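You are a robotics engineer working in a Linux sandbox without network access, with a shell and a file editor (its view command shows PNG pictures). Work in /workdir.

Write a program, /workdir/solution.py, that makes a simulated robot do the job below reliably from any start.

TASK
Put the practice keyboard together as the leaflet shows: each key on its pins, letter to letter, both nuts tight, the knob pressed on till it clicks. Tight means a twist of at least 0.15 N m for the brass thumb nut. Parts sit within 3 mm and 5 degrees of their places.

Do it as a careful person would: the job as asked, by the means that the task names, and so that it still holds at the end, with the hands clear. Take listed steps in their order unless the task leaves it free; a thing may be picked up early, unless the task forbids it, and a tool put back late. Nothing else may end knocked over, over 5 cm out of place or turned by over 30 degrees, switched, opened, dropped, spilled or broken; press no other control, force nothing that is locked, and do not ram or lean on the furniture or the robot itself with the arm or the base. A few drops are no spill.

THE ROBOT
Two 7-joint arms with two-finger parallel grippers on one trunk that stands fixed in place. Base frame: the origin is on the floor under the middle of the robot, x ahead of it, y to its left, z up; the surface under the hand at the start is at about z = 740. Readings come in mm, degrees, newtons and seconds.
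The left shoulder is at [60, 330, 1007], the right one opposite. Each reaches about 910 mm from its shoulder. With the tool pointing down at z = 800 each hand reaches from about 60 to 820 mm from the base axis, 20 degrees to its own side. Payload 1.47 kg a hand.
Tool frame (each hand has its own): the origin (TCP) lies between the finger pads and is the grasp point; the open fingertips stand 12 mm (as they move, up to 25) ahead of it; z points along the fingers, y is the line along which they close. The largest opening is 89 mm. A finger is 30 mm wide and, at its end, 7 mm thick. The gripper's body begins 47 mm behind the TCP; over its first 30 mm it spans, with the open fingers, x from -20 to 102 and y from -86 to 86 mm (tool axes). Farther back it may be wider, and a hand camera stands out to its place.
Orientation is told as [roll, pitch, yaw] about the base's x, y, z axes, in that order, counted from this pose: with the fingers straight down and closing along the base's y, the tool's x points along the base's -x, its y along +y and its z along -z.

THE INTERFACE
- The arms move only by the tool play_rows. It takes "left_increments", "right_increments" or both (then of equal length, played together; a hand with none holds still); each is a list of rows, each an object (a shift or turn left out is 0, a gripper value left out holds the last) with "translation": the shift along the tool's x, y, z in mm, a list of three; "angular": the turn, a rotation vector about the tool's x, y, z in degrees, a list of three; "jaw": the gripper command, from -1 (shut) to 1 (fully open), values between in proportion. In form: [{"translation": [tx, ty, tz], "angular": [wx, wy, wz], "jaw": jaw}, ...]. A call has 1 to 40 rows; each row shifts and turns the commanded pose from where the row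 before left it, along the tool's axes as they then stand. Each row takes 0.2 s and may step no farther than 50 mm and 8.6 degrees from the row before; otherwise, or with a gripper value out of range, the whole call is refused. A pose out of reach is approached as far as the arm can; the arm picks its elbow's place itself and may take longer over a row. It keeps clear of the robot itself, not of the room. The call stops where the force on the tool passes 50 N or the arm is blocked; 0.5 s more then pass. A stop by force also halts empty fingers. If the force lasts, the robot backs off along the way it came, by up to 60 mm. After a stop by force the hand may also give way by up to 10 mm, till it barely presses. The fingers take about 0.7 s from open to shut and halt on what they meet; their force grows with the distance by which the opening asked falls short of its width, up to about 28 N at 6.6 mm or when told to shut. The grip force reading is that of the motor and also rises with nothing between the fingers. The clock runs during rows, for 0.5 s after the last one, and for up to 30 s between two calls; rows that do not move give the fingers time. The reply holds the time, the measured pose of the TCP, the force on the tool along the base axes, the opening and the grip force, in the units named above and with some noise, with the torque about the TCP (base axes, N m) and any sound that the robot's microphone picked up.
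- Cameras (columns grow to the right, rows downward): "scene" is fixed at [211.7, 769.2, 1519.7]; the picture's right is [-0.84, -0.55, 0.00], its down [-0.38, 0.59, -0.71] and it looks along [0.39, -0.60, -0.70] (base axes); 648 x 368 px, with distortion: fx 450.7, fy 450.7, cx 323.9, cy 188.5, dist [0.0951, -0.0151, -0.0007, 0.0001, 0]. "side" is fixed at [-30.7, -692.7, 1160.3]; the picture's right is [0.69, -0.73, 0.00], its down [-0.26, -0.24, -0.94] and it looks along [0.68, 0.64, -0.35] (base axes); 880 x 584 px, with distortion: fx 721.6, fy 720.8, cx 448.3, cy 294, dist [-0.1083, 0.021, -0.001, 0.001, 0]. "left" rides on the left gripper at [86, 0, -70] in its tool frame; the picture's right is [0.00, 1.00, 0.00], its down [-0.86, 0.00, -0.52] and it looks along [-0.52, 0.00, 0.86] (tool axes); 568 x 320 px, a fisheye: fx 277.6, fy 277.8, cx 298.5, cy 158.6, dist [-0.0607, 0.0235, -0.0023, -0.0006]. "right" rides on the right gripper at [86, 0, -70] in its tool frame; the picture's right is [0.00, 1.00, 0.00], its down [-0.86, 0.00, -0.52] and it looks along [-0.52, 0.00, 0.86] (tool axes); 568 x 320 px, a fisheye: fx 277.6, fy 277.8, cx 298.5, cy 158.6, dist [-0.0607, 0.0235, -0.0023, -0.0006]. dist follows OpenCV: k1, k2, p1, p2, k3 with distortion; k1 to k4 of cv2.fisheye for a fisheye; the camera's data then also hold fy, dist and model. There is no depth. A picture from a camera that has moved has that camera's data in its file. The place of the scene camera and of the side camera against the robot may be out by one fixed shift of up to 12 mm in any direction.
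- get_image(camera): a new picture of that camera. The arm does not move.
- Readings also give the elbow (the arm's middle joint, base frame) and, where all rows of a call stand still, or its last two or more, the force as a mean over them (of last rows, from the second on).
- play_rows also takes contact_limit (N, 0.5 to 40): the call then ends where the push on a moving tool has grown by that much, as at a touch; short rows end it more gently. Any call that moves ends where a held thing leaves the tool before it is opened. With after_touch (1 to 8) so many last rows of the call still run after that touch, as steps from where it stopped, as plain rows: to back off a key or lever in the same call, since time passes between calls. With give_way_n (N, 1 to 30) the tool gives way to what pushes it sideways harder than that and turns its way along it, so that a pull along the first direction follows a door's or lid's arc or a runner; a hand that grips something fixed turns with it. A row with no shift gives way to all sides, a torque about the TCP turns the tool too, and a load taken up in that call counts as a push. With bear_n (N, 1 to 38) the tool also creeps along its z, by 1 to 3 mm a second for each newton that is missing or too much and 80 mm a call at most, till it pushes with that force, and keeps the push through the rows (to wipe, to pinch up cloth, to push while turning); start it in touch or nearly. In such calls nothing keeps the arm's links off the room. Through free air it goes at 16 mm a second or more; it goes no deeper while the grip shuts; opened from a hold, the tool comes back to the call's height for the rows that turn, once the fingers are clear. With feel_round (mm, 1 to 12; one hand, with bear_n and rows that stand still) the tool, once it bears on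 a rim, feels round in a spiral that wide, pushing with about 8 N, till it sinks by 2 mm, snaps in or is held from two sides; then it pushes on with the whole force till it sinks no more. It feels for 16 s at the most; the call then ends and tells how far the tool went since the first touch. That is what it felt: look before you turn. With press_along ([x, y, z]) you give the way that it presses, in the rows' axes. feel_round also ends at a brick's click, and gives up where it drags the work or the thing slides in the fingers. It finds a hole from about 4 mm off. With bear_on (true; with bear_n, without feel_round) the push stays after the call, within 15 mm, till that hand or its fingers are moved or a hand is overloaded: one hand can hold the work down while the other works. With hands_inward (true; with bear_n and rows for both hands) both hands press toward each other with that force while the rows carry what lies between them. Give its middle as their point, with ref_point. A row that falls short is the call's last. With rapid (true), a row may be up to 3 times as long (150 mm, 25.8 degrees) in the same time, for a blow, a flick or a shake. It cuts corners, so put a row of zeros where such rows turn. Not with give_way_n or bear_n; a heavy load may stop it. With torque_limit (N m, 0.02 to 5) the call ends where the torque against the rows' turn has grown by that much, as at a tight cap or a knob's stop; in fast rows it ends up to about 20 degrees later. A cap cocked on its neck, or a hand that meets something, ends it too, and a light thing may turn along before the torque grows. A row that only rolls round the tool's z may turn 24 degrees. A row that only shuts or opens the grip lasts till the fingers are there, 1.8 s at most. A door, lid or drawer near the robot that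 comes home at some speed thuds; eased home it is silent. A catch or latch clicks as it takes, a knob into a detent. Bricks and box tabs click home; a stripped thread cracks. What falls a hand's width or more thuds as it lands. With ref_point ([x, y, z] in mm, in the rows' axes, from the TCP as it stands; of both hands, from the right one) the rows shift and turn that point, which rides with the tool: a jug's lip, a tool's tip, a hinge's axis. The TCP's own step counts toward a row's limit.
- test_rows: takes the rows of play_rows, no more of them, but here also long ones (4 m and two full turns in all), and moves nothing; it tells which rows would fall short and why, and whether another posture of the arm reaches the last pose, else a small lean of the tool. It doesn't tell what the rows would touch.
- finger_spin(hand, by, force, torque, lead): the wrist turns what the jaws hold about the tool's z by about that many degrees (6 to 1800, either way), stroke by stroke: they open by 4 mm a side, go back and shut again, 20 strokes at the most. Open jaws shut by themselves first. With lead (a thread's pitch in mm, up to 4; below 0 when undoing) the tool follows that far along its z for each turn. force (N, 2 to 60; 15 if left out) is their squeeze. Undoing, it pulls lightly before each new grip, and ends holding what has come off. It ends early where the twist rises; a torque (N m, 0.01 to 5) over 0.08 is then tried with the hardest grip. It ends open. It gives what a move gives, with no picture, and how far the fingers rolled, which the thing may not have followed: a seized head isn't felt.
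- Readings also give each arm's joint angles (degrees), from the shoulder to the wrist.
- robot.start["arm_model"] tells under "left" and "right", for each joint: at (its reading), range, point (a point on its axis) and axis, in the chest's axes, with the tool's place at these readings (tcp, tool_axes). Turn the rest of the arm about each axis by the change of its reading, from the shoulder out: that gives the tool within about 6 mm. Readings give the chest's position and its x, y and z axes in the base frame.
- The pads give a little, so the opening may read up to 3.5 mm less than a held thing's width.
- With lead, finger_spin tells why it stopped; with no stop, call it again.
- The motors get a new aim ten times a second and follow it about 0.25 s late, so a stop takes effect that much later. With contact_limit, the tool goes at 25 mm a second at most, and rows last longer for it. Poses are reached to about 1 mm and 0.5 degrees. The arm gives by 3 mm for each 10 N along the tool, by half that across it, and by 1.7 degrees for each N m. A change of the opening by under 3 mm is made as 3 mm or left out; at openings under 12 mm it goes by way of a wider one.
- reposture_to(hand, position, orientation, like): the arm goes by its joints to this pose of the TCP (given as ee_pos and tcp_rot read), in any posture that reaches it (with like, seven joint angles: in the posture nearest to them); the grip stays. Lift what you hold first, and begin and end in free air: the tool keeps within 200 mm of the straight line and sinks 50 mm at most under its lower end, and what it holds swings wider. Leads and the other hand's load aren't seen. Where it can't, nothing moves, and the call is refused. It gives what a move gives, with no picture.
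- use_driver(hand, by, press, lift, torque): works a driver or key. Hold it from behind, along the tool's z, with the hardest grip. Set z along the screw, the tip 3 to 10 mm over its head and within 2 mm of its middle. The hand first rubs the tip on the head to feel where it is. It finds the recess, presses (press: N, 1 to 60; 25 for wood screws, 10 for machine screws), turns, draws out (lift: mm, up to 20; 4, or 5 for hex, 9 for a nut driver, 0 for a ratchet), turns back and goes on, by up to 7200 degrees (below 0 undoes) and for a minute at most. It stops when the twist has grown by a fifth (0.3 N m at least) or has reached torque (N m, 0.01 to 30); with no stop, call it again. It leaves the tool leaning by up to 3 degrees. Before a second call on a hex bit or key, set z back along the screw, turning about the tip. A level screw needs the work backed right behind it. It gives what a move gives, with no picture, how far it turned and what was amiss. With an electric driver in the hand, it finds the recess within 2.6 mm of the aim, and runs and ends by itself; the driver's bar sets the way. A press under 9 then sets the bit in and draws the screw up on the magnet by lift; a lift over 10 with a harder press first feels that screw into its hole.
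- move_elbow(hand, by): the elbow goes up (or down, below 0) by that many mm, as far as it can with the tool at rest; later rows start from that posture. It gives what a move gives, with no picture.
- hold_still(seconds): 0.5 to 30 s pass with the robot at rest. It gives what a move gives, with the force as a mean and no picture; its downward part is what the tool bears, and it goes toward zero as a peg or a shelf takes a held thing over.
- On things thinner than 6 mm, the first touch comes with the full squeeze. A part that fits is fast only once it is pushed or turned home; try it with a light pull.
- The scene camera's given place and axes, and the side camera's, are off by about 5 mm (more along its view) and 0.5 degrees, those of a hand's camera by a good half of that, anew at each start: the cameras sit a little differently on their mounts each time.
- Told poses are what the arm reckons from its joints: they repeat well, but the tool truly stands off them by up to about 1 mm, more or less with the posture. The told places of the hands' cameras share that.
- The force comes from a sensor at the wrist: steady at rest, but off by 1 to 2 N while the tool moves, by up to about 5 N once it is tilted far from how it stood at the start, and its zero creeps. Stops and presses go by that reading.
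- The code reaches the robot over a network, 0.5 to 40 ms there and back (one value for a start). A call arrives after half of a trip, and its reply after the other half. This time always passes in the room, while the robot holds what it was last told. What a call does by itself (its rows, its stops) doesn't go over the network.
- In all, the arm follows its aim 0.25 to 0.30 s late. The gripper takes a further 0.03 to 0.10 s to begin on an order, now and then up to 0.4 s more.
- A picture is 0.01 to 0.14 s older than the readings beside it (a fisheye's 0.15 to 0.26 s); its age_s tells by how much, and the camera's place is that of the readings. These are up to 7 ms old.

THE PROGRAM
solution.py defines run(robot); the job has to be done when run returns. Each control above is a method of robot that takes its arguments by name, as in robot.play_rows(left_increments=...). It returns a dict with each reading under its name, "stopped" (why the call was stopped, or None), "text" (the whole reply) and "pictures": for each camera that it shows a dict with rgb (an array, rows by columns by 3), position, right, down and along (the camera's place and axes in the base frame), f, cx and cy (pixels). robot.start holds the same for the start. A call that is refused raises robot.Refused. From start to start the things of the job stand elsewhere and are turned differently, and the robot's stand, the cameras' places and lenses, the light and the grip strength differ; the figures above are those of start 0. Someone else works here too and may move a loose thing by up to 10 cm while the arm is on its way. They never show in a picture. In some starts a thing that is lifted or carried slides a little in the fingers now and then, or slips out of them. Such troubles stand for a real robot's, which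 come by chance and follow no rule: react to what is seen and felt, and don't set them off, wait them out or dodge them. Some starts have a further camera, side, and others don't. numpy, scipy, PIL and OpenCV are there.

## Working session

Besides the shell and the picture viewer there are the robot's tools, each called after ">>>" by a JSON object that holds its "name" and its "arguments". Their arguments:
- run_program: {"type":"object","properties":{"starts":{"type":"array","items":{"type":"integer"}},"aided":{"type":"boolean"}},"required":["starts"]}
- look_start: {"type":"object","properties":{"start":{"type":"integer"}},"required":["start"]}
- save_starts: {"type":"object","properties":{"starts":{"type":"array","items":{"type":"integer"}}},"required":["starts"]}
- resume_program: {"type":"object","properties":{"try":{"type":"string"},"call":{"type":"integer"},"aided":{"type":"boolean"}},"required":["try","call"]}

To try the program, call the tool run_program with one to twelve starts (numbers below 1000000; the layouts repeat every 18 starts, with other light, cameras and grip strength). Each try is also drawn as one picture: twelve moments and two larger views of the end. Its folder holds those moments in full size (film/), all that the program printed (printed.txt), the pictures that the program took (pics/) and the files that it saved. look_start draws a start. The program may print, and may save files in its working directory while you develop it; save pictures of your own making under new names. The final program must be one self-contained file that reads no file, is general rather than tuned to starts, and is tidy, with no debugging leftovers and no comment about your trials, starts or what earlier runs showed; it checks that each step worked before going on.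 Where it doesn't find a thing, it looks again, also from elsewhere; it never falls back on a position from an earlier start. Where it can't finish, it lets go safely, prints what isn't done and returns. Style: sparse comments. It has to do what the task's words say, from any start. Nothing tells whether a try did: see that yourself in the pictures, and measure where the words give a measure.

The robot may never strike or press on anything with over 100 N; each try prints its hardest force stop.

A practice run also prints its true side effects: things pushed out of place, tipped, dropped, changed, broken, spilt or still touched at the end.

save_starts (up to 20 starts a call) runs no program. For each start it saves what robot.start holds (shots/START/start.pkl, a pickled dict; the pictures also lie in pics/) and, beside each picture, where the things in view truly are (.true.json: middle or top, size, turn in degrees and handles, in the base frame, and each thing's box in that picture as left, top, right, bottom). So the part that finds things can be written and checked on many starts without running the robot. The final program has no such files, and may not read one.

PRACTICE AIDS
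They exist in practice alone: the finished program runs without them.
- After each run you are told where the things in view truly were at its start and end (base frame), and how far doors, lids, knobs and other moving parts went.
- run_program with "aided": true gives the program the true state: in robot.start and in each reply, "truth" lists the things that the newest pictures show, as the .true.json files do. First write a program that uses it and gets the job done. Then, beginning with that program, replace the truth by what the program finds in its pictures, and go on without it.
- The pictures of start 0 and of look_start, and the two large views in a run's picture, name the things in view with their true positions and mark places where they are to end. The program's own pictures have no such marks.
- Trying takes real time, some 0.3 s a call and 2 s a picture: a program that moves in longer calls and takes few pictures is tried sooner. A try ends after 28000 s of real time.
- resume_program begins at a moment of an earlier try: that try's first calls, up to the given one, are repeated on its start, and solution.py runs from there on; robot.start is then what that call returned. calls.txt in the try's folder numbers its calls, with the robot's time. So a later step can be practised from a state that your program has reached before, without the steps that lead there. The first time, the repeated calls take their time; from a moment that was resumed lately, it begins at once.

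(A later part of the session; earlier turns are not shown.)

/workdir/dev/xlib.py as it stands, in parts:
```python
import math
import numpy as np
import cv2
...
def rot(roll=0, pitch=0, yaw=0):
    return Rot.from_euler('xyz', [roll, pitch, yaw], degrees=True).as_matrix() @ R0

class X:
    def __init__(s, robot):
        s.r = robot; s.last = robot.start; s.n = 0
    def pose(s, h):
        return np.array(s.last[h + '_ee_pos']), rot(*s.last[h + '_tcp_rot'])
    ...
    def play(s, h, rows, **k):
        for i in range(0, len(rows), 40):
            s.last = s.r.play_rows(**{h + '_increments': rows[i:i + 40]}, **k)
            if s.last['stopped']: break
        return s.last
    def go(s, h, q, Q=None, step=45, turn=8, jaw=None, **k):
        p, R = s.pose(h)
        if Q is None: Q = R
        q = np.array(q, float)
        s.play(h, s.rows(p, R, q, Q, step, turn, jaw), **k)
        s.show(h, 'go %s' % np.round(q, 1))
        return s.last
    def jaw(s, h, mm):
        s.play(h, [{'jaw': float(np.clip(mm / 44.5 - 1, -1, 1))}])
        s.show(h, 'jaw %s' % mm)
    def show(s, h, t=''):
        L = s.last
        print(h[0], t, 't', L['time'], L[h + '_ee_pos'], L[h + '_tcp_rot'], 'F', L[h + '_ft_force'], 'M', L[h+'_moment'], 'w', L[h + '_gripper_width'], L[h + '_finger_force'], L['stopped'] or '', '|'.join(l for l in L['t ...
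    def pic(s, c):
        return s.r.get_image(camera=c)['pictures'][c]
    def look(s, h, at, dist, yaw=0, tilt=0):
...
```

View /tmp/a.png

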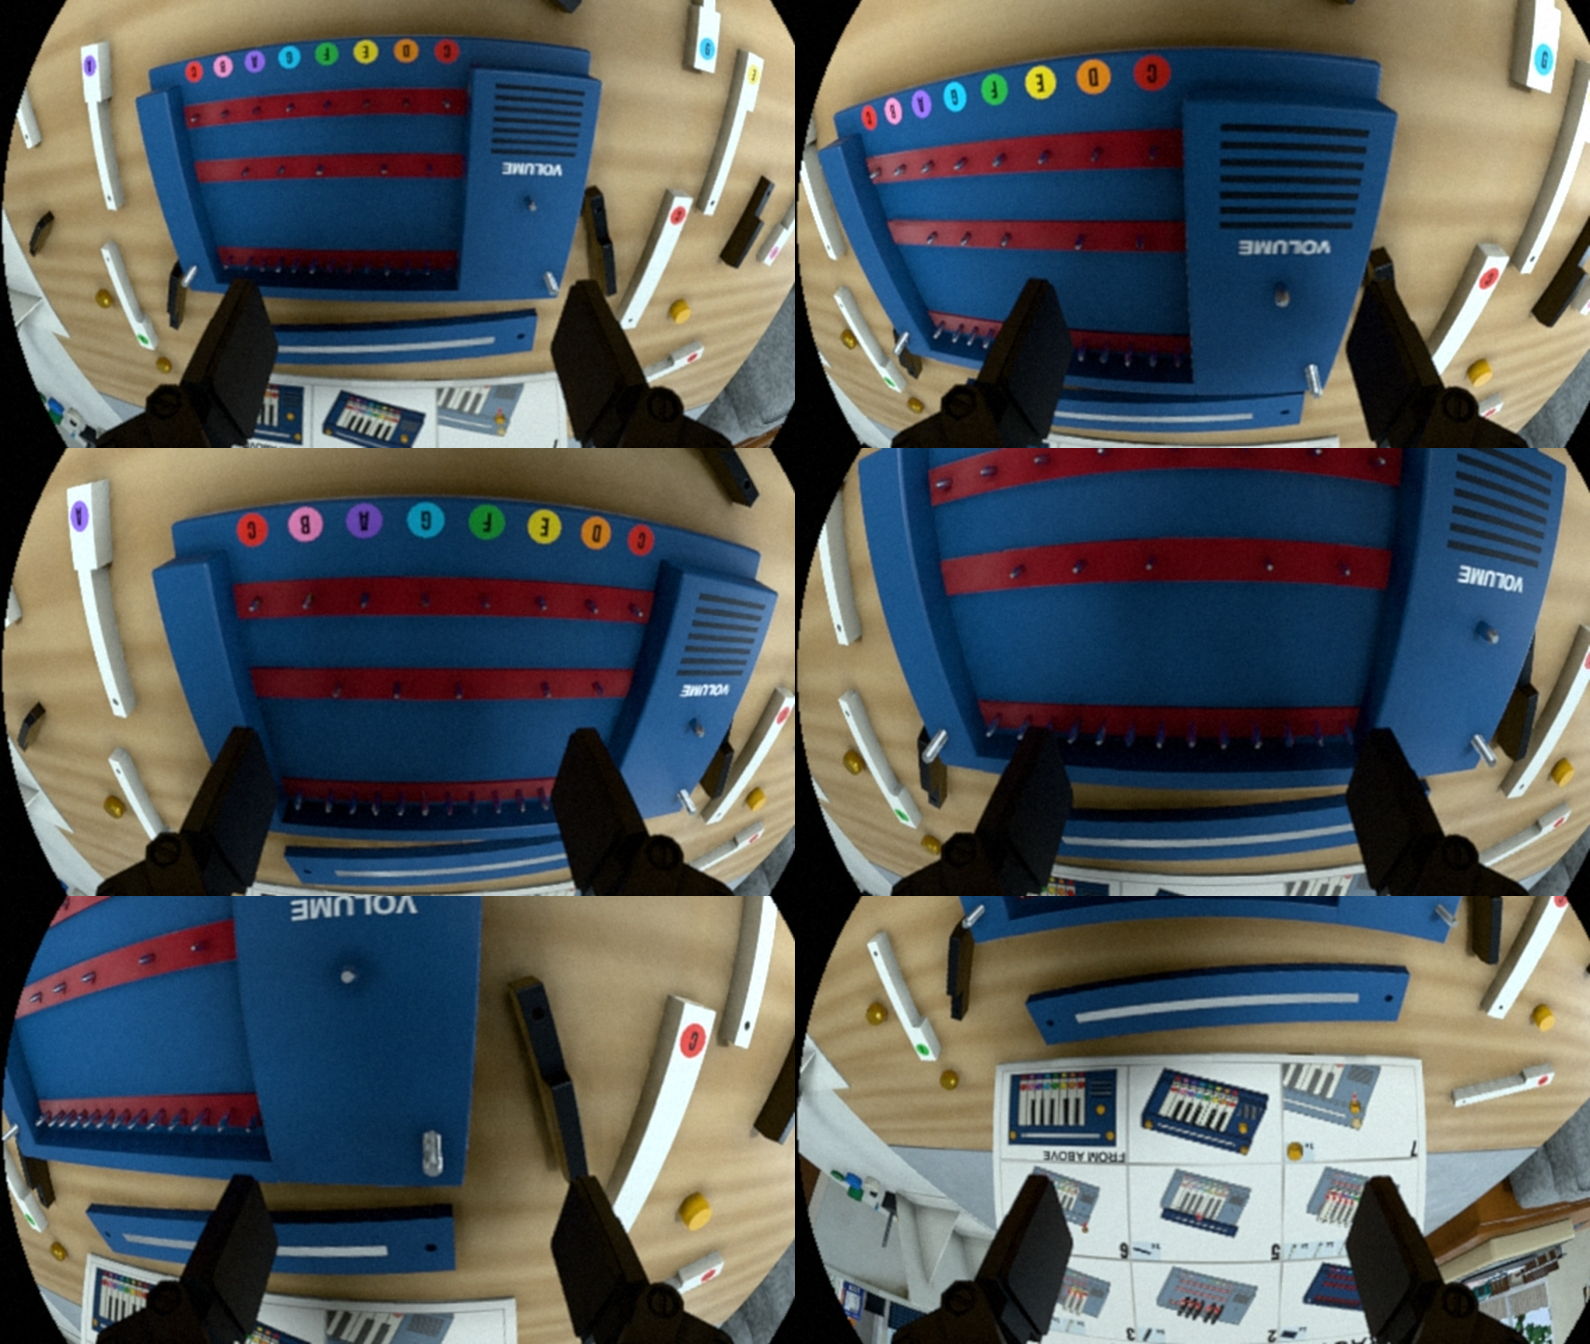

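```bash
cd /workdir; cat > dev/vlib.py <<'E'
import json, numpy as np, cv2
from PIL import Image
def load(path):
    path=path.replace('.png','')
    d=json.load(open(path+'.json'))
    d={k:(np.array(v) if isinstance(v,list) else v) for k,v in d.items()}
    d['rgb']=np.array(Image.open(path+'.png').convert('RGB'))
    return d
def project(c,P):
    P=np.asarray(P,float)
    d=P-c['position']
    x=d@c['right']; y=d@c['down']; z=d@c['along']
    k=c['dist']
    if c['model']=='fisheye':
        r=np.hypot(x,y)+1e-9; t=np.arctan2(r,z); t2=t*t
        s=t*(1+t2*(k[0]+t2*(k[1]+t2*(k[2]+t2*k[3]))))/r
        u=x*s; v=y*s
    else:
        x=x/z;y=y/z;r2=x*x+y*y
        s=1+r2*(k[0]+r2*(k[1]+r2*k[4]))
        u=x*s+2*k[2]*x*y+k[3]*(r2+2*x*x); v=y*s+k[2]*(r2+2*y*y)+2*k[3]*x*y
    return np.stack([c['f']*u+c['cx'],c['fy']*v+c['cy']],-1)
def rays(c,uv):
    uv=np.asarray(uv,float)
    u=(uv[...,0]-c['cx'])/c['f']; v=(uv[...,1]-c['cy'])/c['fy']; k=c['dist']
    if c['model']=='fisheye':
        td=np.hypot(u,v)+1e-12; t=td.copy()
        for _ in range(10):
            t2=t*t; t=td/(1+t2*(k[0]+t2*(k[1]+t2*(k[2]+t2*k[3]))))
        x=u/td*np.sin(t); y=v/td*np.sin(t); z=np.cos(t)
    else:
        x=u.copy();y=v.copy()
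        for _ in range(10):
            r2=x*x+y*y; s=1+r2*(k[0]+r2*(k[1]+r2*k[4]))
            x=(u-2*k[2]*x*y-k[3]*(r2+2*x*x))/s; y=(v-k[2]*(r2+2*y*y)-2*k[3]*x*y)/s
        n=np.sqrt(x*x+y*y+1); x=x/n;y=y/n;z=1/n
    return x[...,None]*c['right']+y[...,None]*c['down']+z[...,None]*c['along']
def onplane(c,uv,z):
    d=rays(c,uv); t=(z-c['position'][2])/d[...,2]
    return c['position']+d*t[...,None]
def plane(c,o,ex,ey,w,h,res):
    # image whose pixel (col,row) is o + col*res*ex + row*res*ey
    g=np.mgrid[0:h,0:w].astype(float)
    P=np.asarray(o,float)+g[1][...,None]*res*np.asarray(ex,float)+g[0][...,None]*res*np.asarray(ey,float)
    uv=project(c,P).astype(np.float32)
    return cv2.remap(c['rgb'],uv[...,0],uv[...,1],cv2.INTER_CUBIC)
def top(c,x0,x1,y0,y1,z,res):
    # far is up, left is left
    return plane(c,[x1,y1,z],[0,-1,0],[-1,0,0],int((y1-y0)/res),int((x1-x0)/res),res)
def save(a,p): Image.fromarray(np.clip(a,0,255).astype(np.uint8)).save(p)
E
cd dev; python3 -c "
from vlib import *
import numpy as np
a=np.radians(50)
ims=[]
for n in ['018','020','022','025']:
    c=load(f'../runs/003_start0/pics/{n}_left')
    ims.append(cv2.resize(c['rgb'][::-1,::-1],None,fx=1.5,fy=1.5,interpolation=cv2.INTER_CUBIC))
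save(np.vstack([np.hstack(ims[:2]),np.hstack(ims[2:])]),'/tmp/a.png')
ims=[]
for n in ['028','031','033','035']:
    c=load(f'../runs/003_start0/pics/{n}_left')
    ims.append(cv2.resize(c['rgb'][::-1,::-1],None,fx=1.4,fy=1.4,interpolation=cv2.INTER_CUBIC))
for n in ['038','040']:
    c=load(f'../runs/003_start0/pics/{n}_right')
    ims.append(cv2.resize(c['rgb'][::-1,::-1],None,fx=1.4,fy=1.4,interpolation=cv2.INTER_CUBIC))
save(np.vstack([np.hstack(ims[:2]),np.hstack(ims[2:4]),np.hstack(ims[4:])]),'/tmp/b.png')
"
```

```text
(no output)
```

View /tmp/a.png

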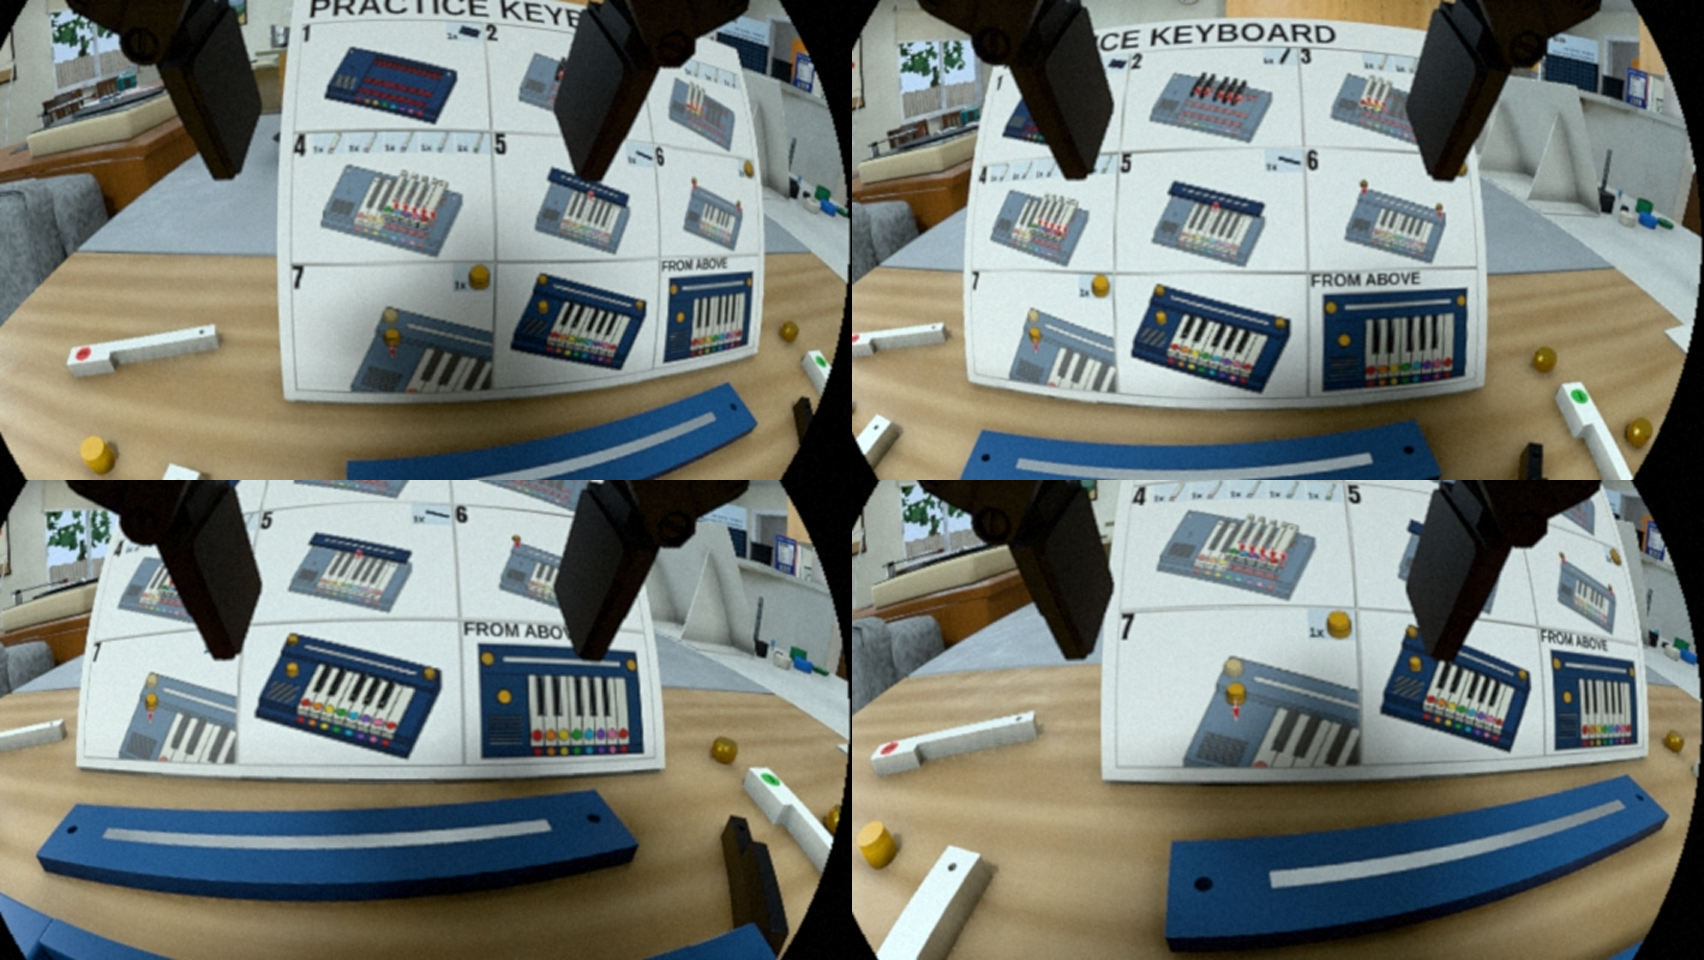

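View /tmp/b.png

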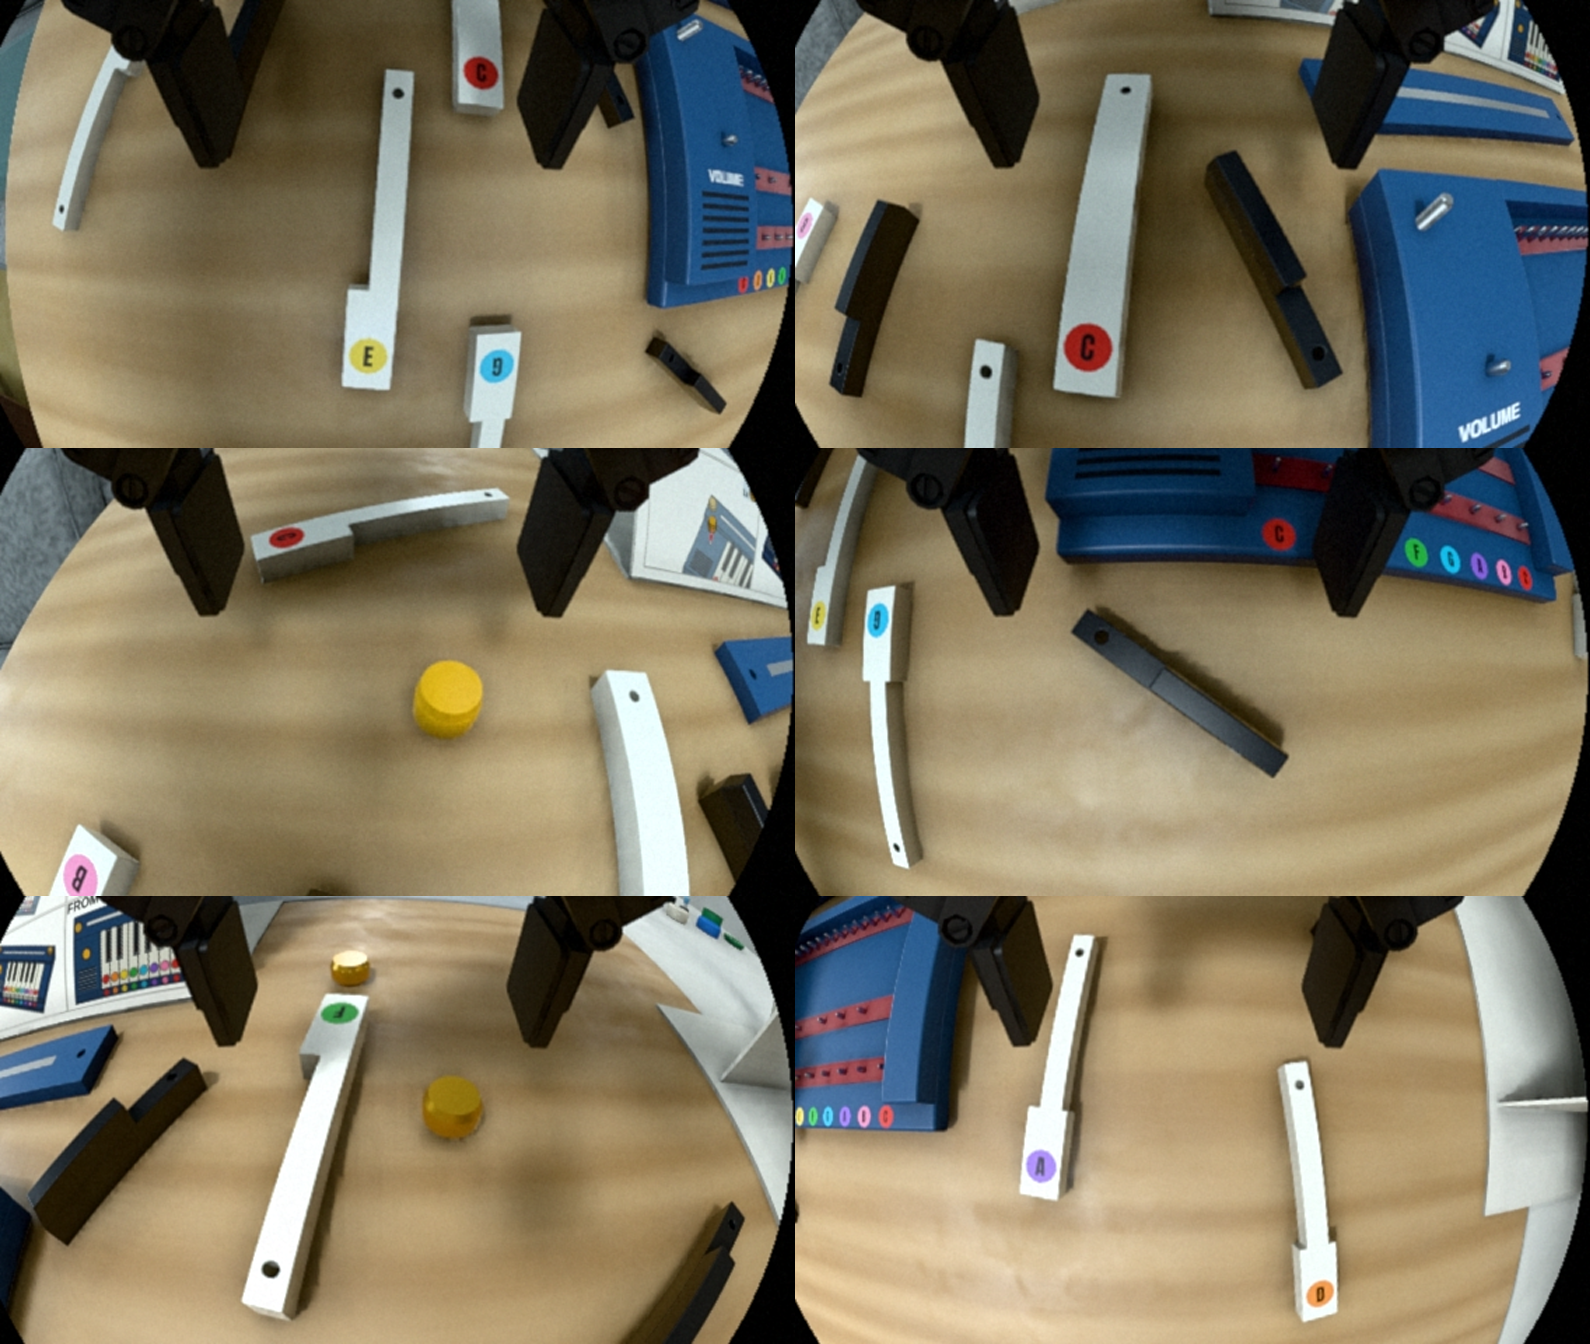

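```bash
cd /workdir/dev; cat >> vlib.py <<'E'
def grid(im,x0,x1,y0,y1,res,step=10):
    im=im.copy()
    for y in range(int(np.ceil(y0/step)*step),int(y1)+1,step):
        u=int(round((y1-y)/res)); cv2.line(im,(u,0),(u,8),(255,255,0),1)
        if y%(2*step)==0: cv2.putText(im,str(y),(u-12,22),0,0.4,(255,255,0),1)
    for x in range(int(np.ceil(x0/step)*step),int(x1)+1,step):
        v=int(round((x1-x)/res)); cv2.line(im,(0,v),(8,v),(255,255,0),1)
        if x%(2*step)==0: cv2.putText(im,str(x),(10,v+4),0,0.4,(255,255,0),1)
    return im
def gam(a,g=0.6): return (255*(a/255.)**g).astype(np.uint8)
def tri(obs):
    A=np.zeros((3,3));b=np.zeros(3)
    for c,uv in obs:
        d=rays(c,np.array(uv,float)); M=np.eye(3)-np.outer(d,d); A+=M;b+=M@c['position']
    P=np.linalg.solve(A,b)
    return P,[np.round(project(c,P)-uv,1) for c,uv in obs]
E
python3 -c "
from vlib import *
ims=[]
for n in ['004','009']:
    c=load(f'../runs/003_start0/pics/{n}_left')
    ims.append(grid(gam(top(c,520,760,-130,220,756,0.3)),520,760,-130,220,0.3))
save(np.vstack(ims),'/tmp/a.png')
"
```

```text
(no output)
```

View /tmp/a.png

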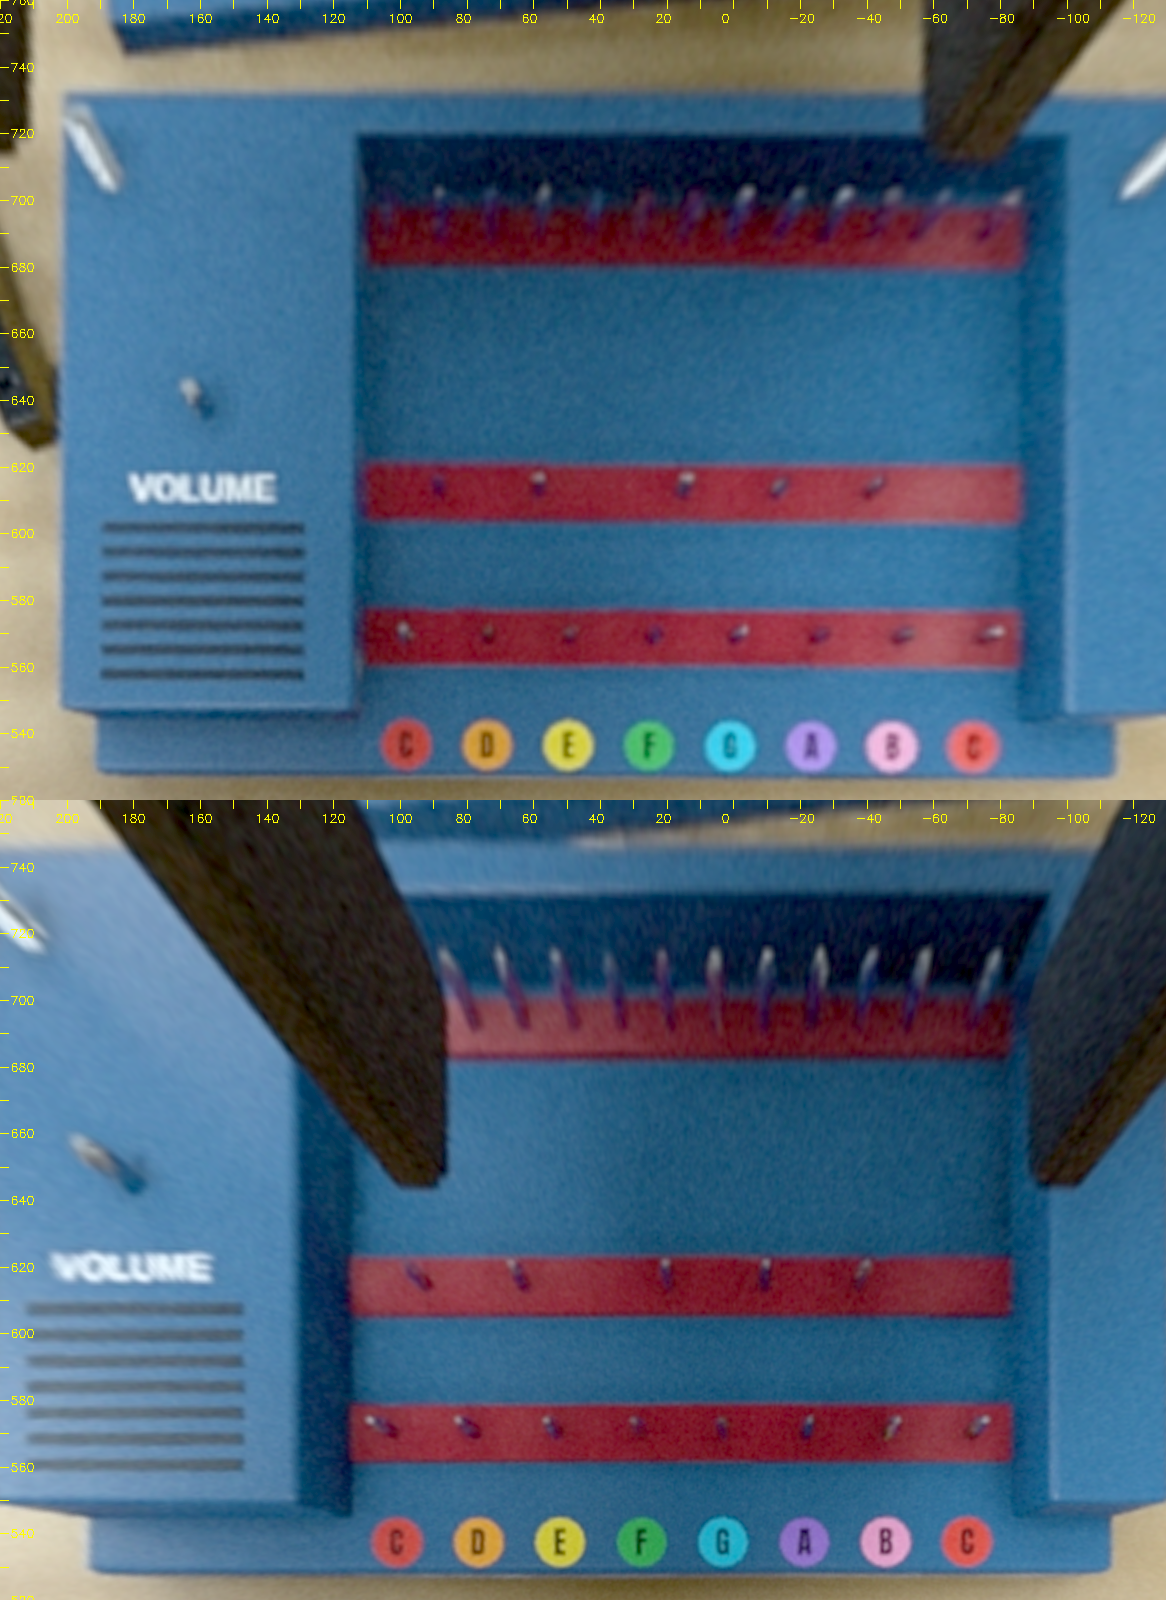

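```bash
cd /workdir/dev && python3 - <<'E'
s=open('xlib.py').read()
s=s.replace("import math\n","import math, time, json\n")
s=s.replace("s.r = robot; s.last = robot.start; s.n = 0","s.r = robot; s.last = robot.start; s.n = 0; s.f = open('log.txt', 'w'); s.yaw = {'left': 0.0, 'right': 0.0}; s.meta = []")
s=s.replace("        print(h[0], t, 't',","        print(h[0], t, L[h+'_joint angles'], 't',")
s=s.replace("'right joints'))))","'right joints'))), file=s.f, flush=True)")
s=s.replace("""        return s.r.get_image(camera=c)['pictures'][c]""","""        s.last = s.r.hold_still(seconds=0.6)
        p = s.r.get_image(camera=c)['pictures'][c]
        import pickle
        s.meta.append((c, p, {k: v for k, v in s.last.items() if k != 'pictures'}))
        pickle.dump(s.meta, open('meta.pkl', 'wb'))
        return p""")
s+='''
    def goy(s, h, q, yaw, pitch=0, roll=0):
        # tool-relative pitch, unwrapped yaw
        p, R = s.pose(h)
        y0 = s.yaw[h]
        Rz = lambda a: Rot.from_euler('z', a, degrees=True).as_matrix()
        A = Rz(-y0) @ R; B = rot(roll, pitch, 0)
        w = Rot.from_matrix(A.T @ B).as_rotvec()
        q = np.array(q, float)
        n = max(1, math.ceil(np.linalg.norm(q - p) / 40), math.ceil((abs(yaw - y0) + np.degrees(np.linalg.norm(w))) / 8))
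        rows = []; pp, RR = p, R
        for i in range(1, n + 1):
            pi = p + (q - p) * i / n; Ri = Rz(y0 + (yaw - y0) * i / n) @ A @ Rot.from_rotvec(w * i / n).as_matrix()
            rows += s.rows(pp, RR, pi, Ri, 50, 8.6); pp, RR = pi, Ri
        s.play(h, rows); s.yaw[h] = yaw
        s.show(h, 'goy %s %s %s' % (np.round(q, 1), yaw, pitch))
    def looky(s, h, at, dist, yaw, pitch=0):
        Q = rot(0, pitch, yaw)
        along = Q @ np.array([-0.518, 0, 0.855])
        c = np.array(at, float) - along * dist
        s.goy(h, c - Q @ np.array([86, 0, -70.0]), yaw, pitch)
        return s.pic(h)
'''
open('xlib.py','w').write(s)
E
cat > e2.py <<'E'
def run(robot):
    x = X(robot)
    x.goy('right', [380, -400, 1050], -20)
    for h, sg in (('left', 1), ('right', -1)):
        x.pic(h)
        x.looky(h, [630, 40, 756], 260, 0)
        x.looky(h, [610, 15 + 40 * sg, 756], 170, 0)
        x.looky(h, [650, 15, 756], 160, 0, -15)
        x.looky(h, [600, 15, 756], 130, 0, -5)
        if sg > 0:
            x.looky(h, [690, 150, 780], 130, 0, -15)
            x.looky(h, [620, 150, 780], 140, 0, 5)
        else:
            x.looky(h, [690, -80, 780], 130, 0, -15)
        x.looky(h, [620, 40, 756], 230, 45 * sg)
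        x.looky(h, [610, 30, 756], 230, 90 * sg)
        x.looky(h, [600, 30, 756], 220, 135 * sg)
        x.looky(h, [610, 30, 756], 220, 180 * sg, 15)
        x.looky(h, [640, 15, 756], 150, 180 * sg, 28)
        x.looky(h, [590, 15, 756], 150, 180 * sg, 28)
        x.looky(h, [610, 40, 756], 220, 225 * sg, 10)
        x.looky(h, [610, 40, 756], 230, 270 * sg, 0)
        x.goy(h, [400, 330 * sg, 1000], 20 * sg)
    # fingertip height against opening
    h = 'right'
    x.goy(h, [420, -120, 800], 0)
    for w in (89, 70, 55, 40, 30, 22, 12, 0):
        x.jaw(h, w)
        x.pic(h)
        x.go(h, [420, -120, 772], rot())
        x.go(h, [420, -120, 742], rot(), step=1, contact_limit=3)
        x.last = robot.hold_still(seconds=0.6); x.show(h, 'held')
        x.go(h, [420, -120, 790], rot())
E
cat xlib.py e2.py > ../solution.py
```

```text
(no output)
```

>>> {"name": "run_program", "arguments": {"starts": [0]}}

```text
start 0: the program ran to its end; ended at 160 s after 145 calls; force stops 0; side effects: none; picture: runs/004_start0/film.png
truly, at the start (base frame, mm): low c piano key middle [885.0, 386.0, 748.0], turned -158.0 degrees; black piano key middle [683.0, 232.0, 753.0], turned 113.0 degrees; note d piano key middle [497.0, -327.0, 748.0], turned -81.0 degrees; black piano key middle [476.0, 138.0, 753.0], turned -36.0 degrees; note e piano key middle [576.0, 349.0, 748.0], turned -94.0 degrees; note f piano key middle [768.0, -241.0, 748.0], turned 82.0 degrees; black piano key middle [684.0, -383.0, 753.0], turned -149.0 degrees; note g piano key middle [453.0, 291.0, 748.0], turned 90.0 degrees; black piano key middle [662.0, 419.0, 753.0], turned 77.0 degrees; note a piano key middle [572.0, -186.0, 748.0], turned -97.0 degrees;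 black piano key middle [751.0, -158.0, 753.0], turned -119.0 degrees; note b piano key middle [644.0, 514.0, 748.0], turned 71.0 degrees; high c piano key middle [710.0, 297.0, 748.0], turned -93.0 degrees; top panel middle [800.0, 43.0, 746.0], turned -84.0 degrees; brass thumb nut middle [884.0, -251.0, 748.0], turned 121.0 degrees; brass thumb nut middle [772.0, -297.0, 748.0], turned 18.0 degrees
truly, at the end (base frame, mm): low c piano key middle [885.0, 386.0, 748.0], turned -158.0 degrees; black piano key middle [683.0, 232.0, 753.0], turned 113.0 degrees; note d piano key middle [497.0, -327.0, 748.0], turned -81.0 degrees; black piano key middle [476.0, 138.0, 753.0], turned -36.0 degrees; note e piano key middle [576.0, 349.0, 748.0], turned -94.0 degrees; note f piano key middle [768.0, -241.0, 748.0], turned 82.0 degrees; black piano key middle [684.0, -383.0, 753.0], turned -149.0 degrees; note g piano key middle [453.0, 291.0, 748.0], turned 90.0 degrees; black piano key middle [662.0, 419.0, 753.0], turned 77.0 degrees; note a piano key middle [572.0, -186.0, 748.0], turned -97.0 degrees; black piano key middle [751.0, -158.0, 753.0], turned -119.0 degrees; note b piano key middle [644.0, 514.0, 748.0], turned 71.0 degrees; high c piano key middle [710.0, 297.0, 748.0], turned -93.0 degrees; top panel middle [800.0, 43.0, 746.0], turned -84.0 degrees; brass thumb nut middle [884.0, -251.0, 748.0], turned 121.0 degrees; brass thumb nut middle [772.0, -297.0, 748.0], turned 18.0 degrees
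```

```bash
cd /workdir; ls runs/004_start0; cut -c1-330 runs/004_start0/log.txt | sed 's/ M \[[^]]*\]//' | awk 'NR<=12 || (NR>=30 && NR<=40)'; grep held runs/004_start0/log.txt | sed 's/ M \[[^]]*\]//;s/\[[^]]*\]//' ; head -5 runs/004_start0/calls.txt | cut -c1-200
```

```text
calls.txt
film
film.png
log.txt
meta.pkl
pics
printed.txt
solution.py
r goy [ 380. -400. 1050.] -20 0 [54.9, -49.4, -44.9, 128.5, -32.2, 90.8, -138.8] t 2.6 [380.4, -399.7, 1050.5] [0.3, 0.0, -19.9] F [0.1, -0.5, -0.2] w 88.9 0.1  
l goy [581.3  40.  908.3] 0 0 [38.0, 27.6, -11.0, 90.0, 5.7, 62.9, -154.4] t 6.4 [581.0, 39.6, 908.9] [0.0, 0.0, -0.1] F [0.0, -0.1, 0.0] w 88.9 0.1  
l goy [607.9  55.  831.4] 0 0 [35.9, 36.3, -11.7, 89.8, 8.4, 54.9, -158.5] t 8.8 [607.3, 54.9, 831.0] [0.0, 0.1, -0.1] F [0.1, -0.1, -0.1] w 88.9 0.1  
l goy [635.7  15.  821.3] 0 -15 [43.0, 38.0, -15.1, 93.8, 2.2, 36.6, -149.2] t 11.6 [636.1, 15.3, 821.2] [0.1, -14.8, 0.4] F [0.0, -0.1, 0.1] w 88.9 0.0  
l goy [615.   15.  798.6] 0 -5 [38.6, 40.8, -10.5, 89.3, 6.1, 45.9, -153.5] t 13.8 [615.4, 15.7, 797.6] [-0.2, -5.2, -0.3] F [0.1, 0.0, 0.0] w 88.9 0.0  
l goy [697.4 150.  824.6] 0 -15 [27.7, 37.7, -13.1, 93.5, 6.1, 35.8, -166.4] t 16.3 [696.7, 149.1, 825.0] [0.0, -14.5, -0.2] F [-0.2, -0.4, 0.0] w 88.9 0.0  
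l goy [637.8 150.  828.3] 0 5 [24.2, 37.9, -9.5, 86.5, 8.2, 60.5, -168.0] t 18.5 [637.7, 149.1, 828.1] [-0.1, 4.4, -0.2] F [0.2, 0.1, 0.1] w 88.9 0.0  
l goy [596.6  16.6 882.6] 45 0 [42.9, 35.0, -16.9, 83.8, 10.8, 62.8, -110.8] t 21.7 [597.2, 17.0, 882.7] [0.0, 0.1, 45.3] F [-0.2, -0.1, -0.2] w 88.9 0.1  
l goy [610.   -3.1 882.6] 90 0 [48.0, 41.3, -24.8, 75.4, 17.7, 67.3, -68.2] t 24.7 [610.2, -3.7, 882.9] [0.3, 0.1, 90.1] F [-0.1, -0.1, 0.1] w 88.9 0.0  
l goy [619.8  10.2 874.1] 135 0 [51.9, 44.2, -33.2, 75.3, 24.2, 67.7, -27.9] t 27.6 [619.5, 9.5, 874.4] [-0.1, -0.1, 135.1] F [0.0, 0.1, -0.1] w 88.9 0.1  
l goy [606.4  30.  877.3] 180 15 [71.5, 36.3, -48.5, 100.3, 27.1, 43.5, 14.2] t 30.8 [606.9, 30.4, 877.2] [-0.1, 14.9, -179.8] F [-0.1, -0.1, 0.1] w 88.9 0.0  
l goy [605.3  15.  803.5] 180 28 [75.1, 43.5, -43.6, 110.7, 32.4, 15.7, 16.3] t 33.7 [606.0, 14.5, 802.6] [0.1, 28.5, -179.7] F [0.0, -0.1, -0.1] w 88.9 0.1  
r goy [ 400. -330. 1000.] -20 0 [146.9, 30.5, -152.7, 136.5, 14.5, 71.6, -173.8] t 98.0 [400.3, -331.2, 1000.3] [0.3, -0.1, -19.9] F [-0.1, -0.1, -0.1] w 88.9 0.0  
r goy [ 420. -120.  800.] 0 0 [151.7, -14.0, -122.4, 138.9, -20.8, 35.4, -134.4] t 100.1 [419.7, -119.4, 799.8] [-0.1, 0.1, 0.1] F [0.1, -0.3, 0.0] w 88.9 0.0  
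r jaw 89 [151.6, -14.0, -122.5, 138.9, -20.8, 35.3, -134.5] t 100.8 [420.2, -119.9, 799.4] [-0.1, 0.1, 0.1] F [-0.2, -0.3, -0.3] w 88.9 0.1  
r go [ 420. -120.  772.] [156.1, -19.6, -128.2, 138.8, -29.6, 32.4, -128.2] t 102.7 [419.5, -119.9, 771.6] [-0.1, 0.1, 0.1] F [0.1, -0.3, -0.4] w 88.9 0.1  
r go [ 420. -120.  742.] [157.4, -24.0, -130.6, 138.1, -36.8, 31.1, -123.1] t 107.5 [419.6, -120.2, 752.1] [-0.1, 0.1, 0.1] F [-0.2, -0.2, -0.2] w 88.9 0.1 stopped in row 22 (right hand): the force on the tool changed by as much as was asked; the commanded pose now lies on the row's line, as far along as t
r held [157.5, -24.0, -130.6, 138.1, -36.9, 31.1, -123.1] t 108.7 [419.6, -120.1, 752.1] [-0.1, 0.1, 0.1] F [-0.1, -0.1, -0.4] w 88.9 0.1  
r go [ 420. -120.  790.] [148.6, -18.1, -120.1, 138.8, -28.0, 35.2, -129.3] t 109.4 [419.8, -120.8, 789.5] [-0.1, 0.0, 0.0] F [0.1, -0.3, -0.6] w 88.9 0.0  
r jaw 70 [148.6, -18.1, -120.1, 138.8, -28.0, 35.2, -129.3] t 110.3 [419.8, -120.4, 789.8] [-0.1, 0.0, 0.0] F [-0.2, -0.5, -0.3] w 69.9 0.1  
r go [ 420. -120.  772.] [153.7, -20.9, -125.8, 138.4, -32.0, 33.2, -126.4] t 112.2 [419.9, -118.8, 772.1] [-0.1, 0.0, 0.1] F [-0.2, -0.2, 0.2] w 69.9 0.0  
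r go [ 420. -120.  742.] [155.9, -23.3, -128.7, 138.2, -35.8, 31.9, -123.7] t 115.8 [420.2, -119.6, 758.6] [-0.1, 0.0, 0.0] F [0.1, -0.5, -0.1] w 69.9 0.0 stopped in row 15 (right hand): the force on the tool changed by as much as was asked; the commanded pose now lies on the row's line, as far along as the t
r held [156.0, -23.3, -128.8, 138.2, -35.8, 31.9, -123.7] t 116.8 [420.2, -119.6, 758.5] [-0.1, 0.0, 0.0] F [0.1, -0.5, -0.1] w 69.9 0.4  
r held  t 108.7 [419.6, -120.1, 752.1] [-0.1, 0.1, 0.1] F [-0.1, -0.1, -0.4] w 88.9 0.1  
r held  t 116.8 [420.2, -119.6, 758.5] [-0.1, 0.0, 0.0] F [0.1, -0.5, -0.1] w 69.9 0.4  
r held  t 124.5 [419.6, -120.3, 762.2] [0.1, 0.2, 0.0] F [-0.1, -0.1, 0.2] w 54.9 0.0  
r held  t 131.7 [420.2, -119.6, 764.0] [0.1, 0.1, -0.1] F [-0.1, -0.3, 0.1] w 40.0 0.1  
r held  t 138.6 [419.5, -119.5, 764.8] [-0.1, 0.2, -0.1] F [0.2, -0.4, -0.3] w 29.9 0.1  
r held  t 145.6 [420.7, -119.3, 765.1] [0.0, 0.1, -0.2] F [0.2, -0.6, 0.0] w 22.1 0.0  
r held  t 152.7 [420.5, -119.0, 765.1] [0.1, 0.2, 0.1] F [-0.2, -0.2, -0.2] w 12.0 0.0  
r held  t 159.7 [419.4, -120.3, 764.2] [0.1, 0.1, 0.1] F [-0.1, -0.5, -0.4] w 0.0 22.9  
1 2.6 s play_rows
2 3.7 s hold_still
3 3.7 s get_image
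4 6.4 s play_rows
5 7.5 s hold_still
```

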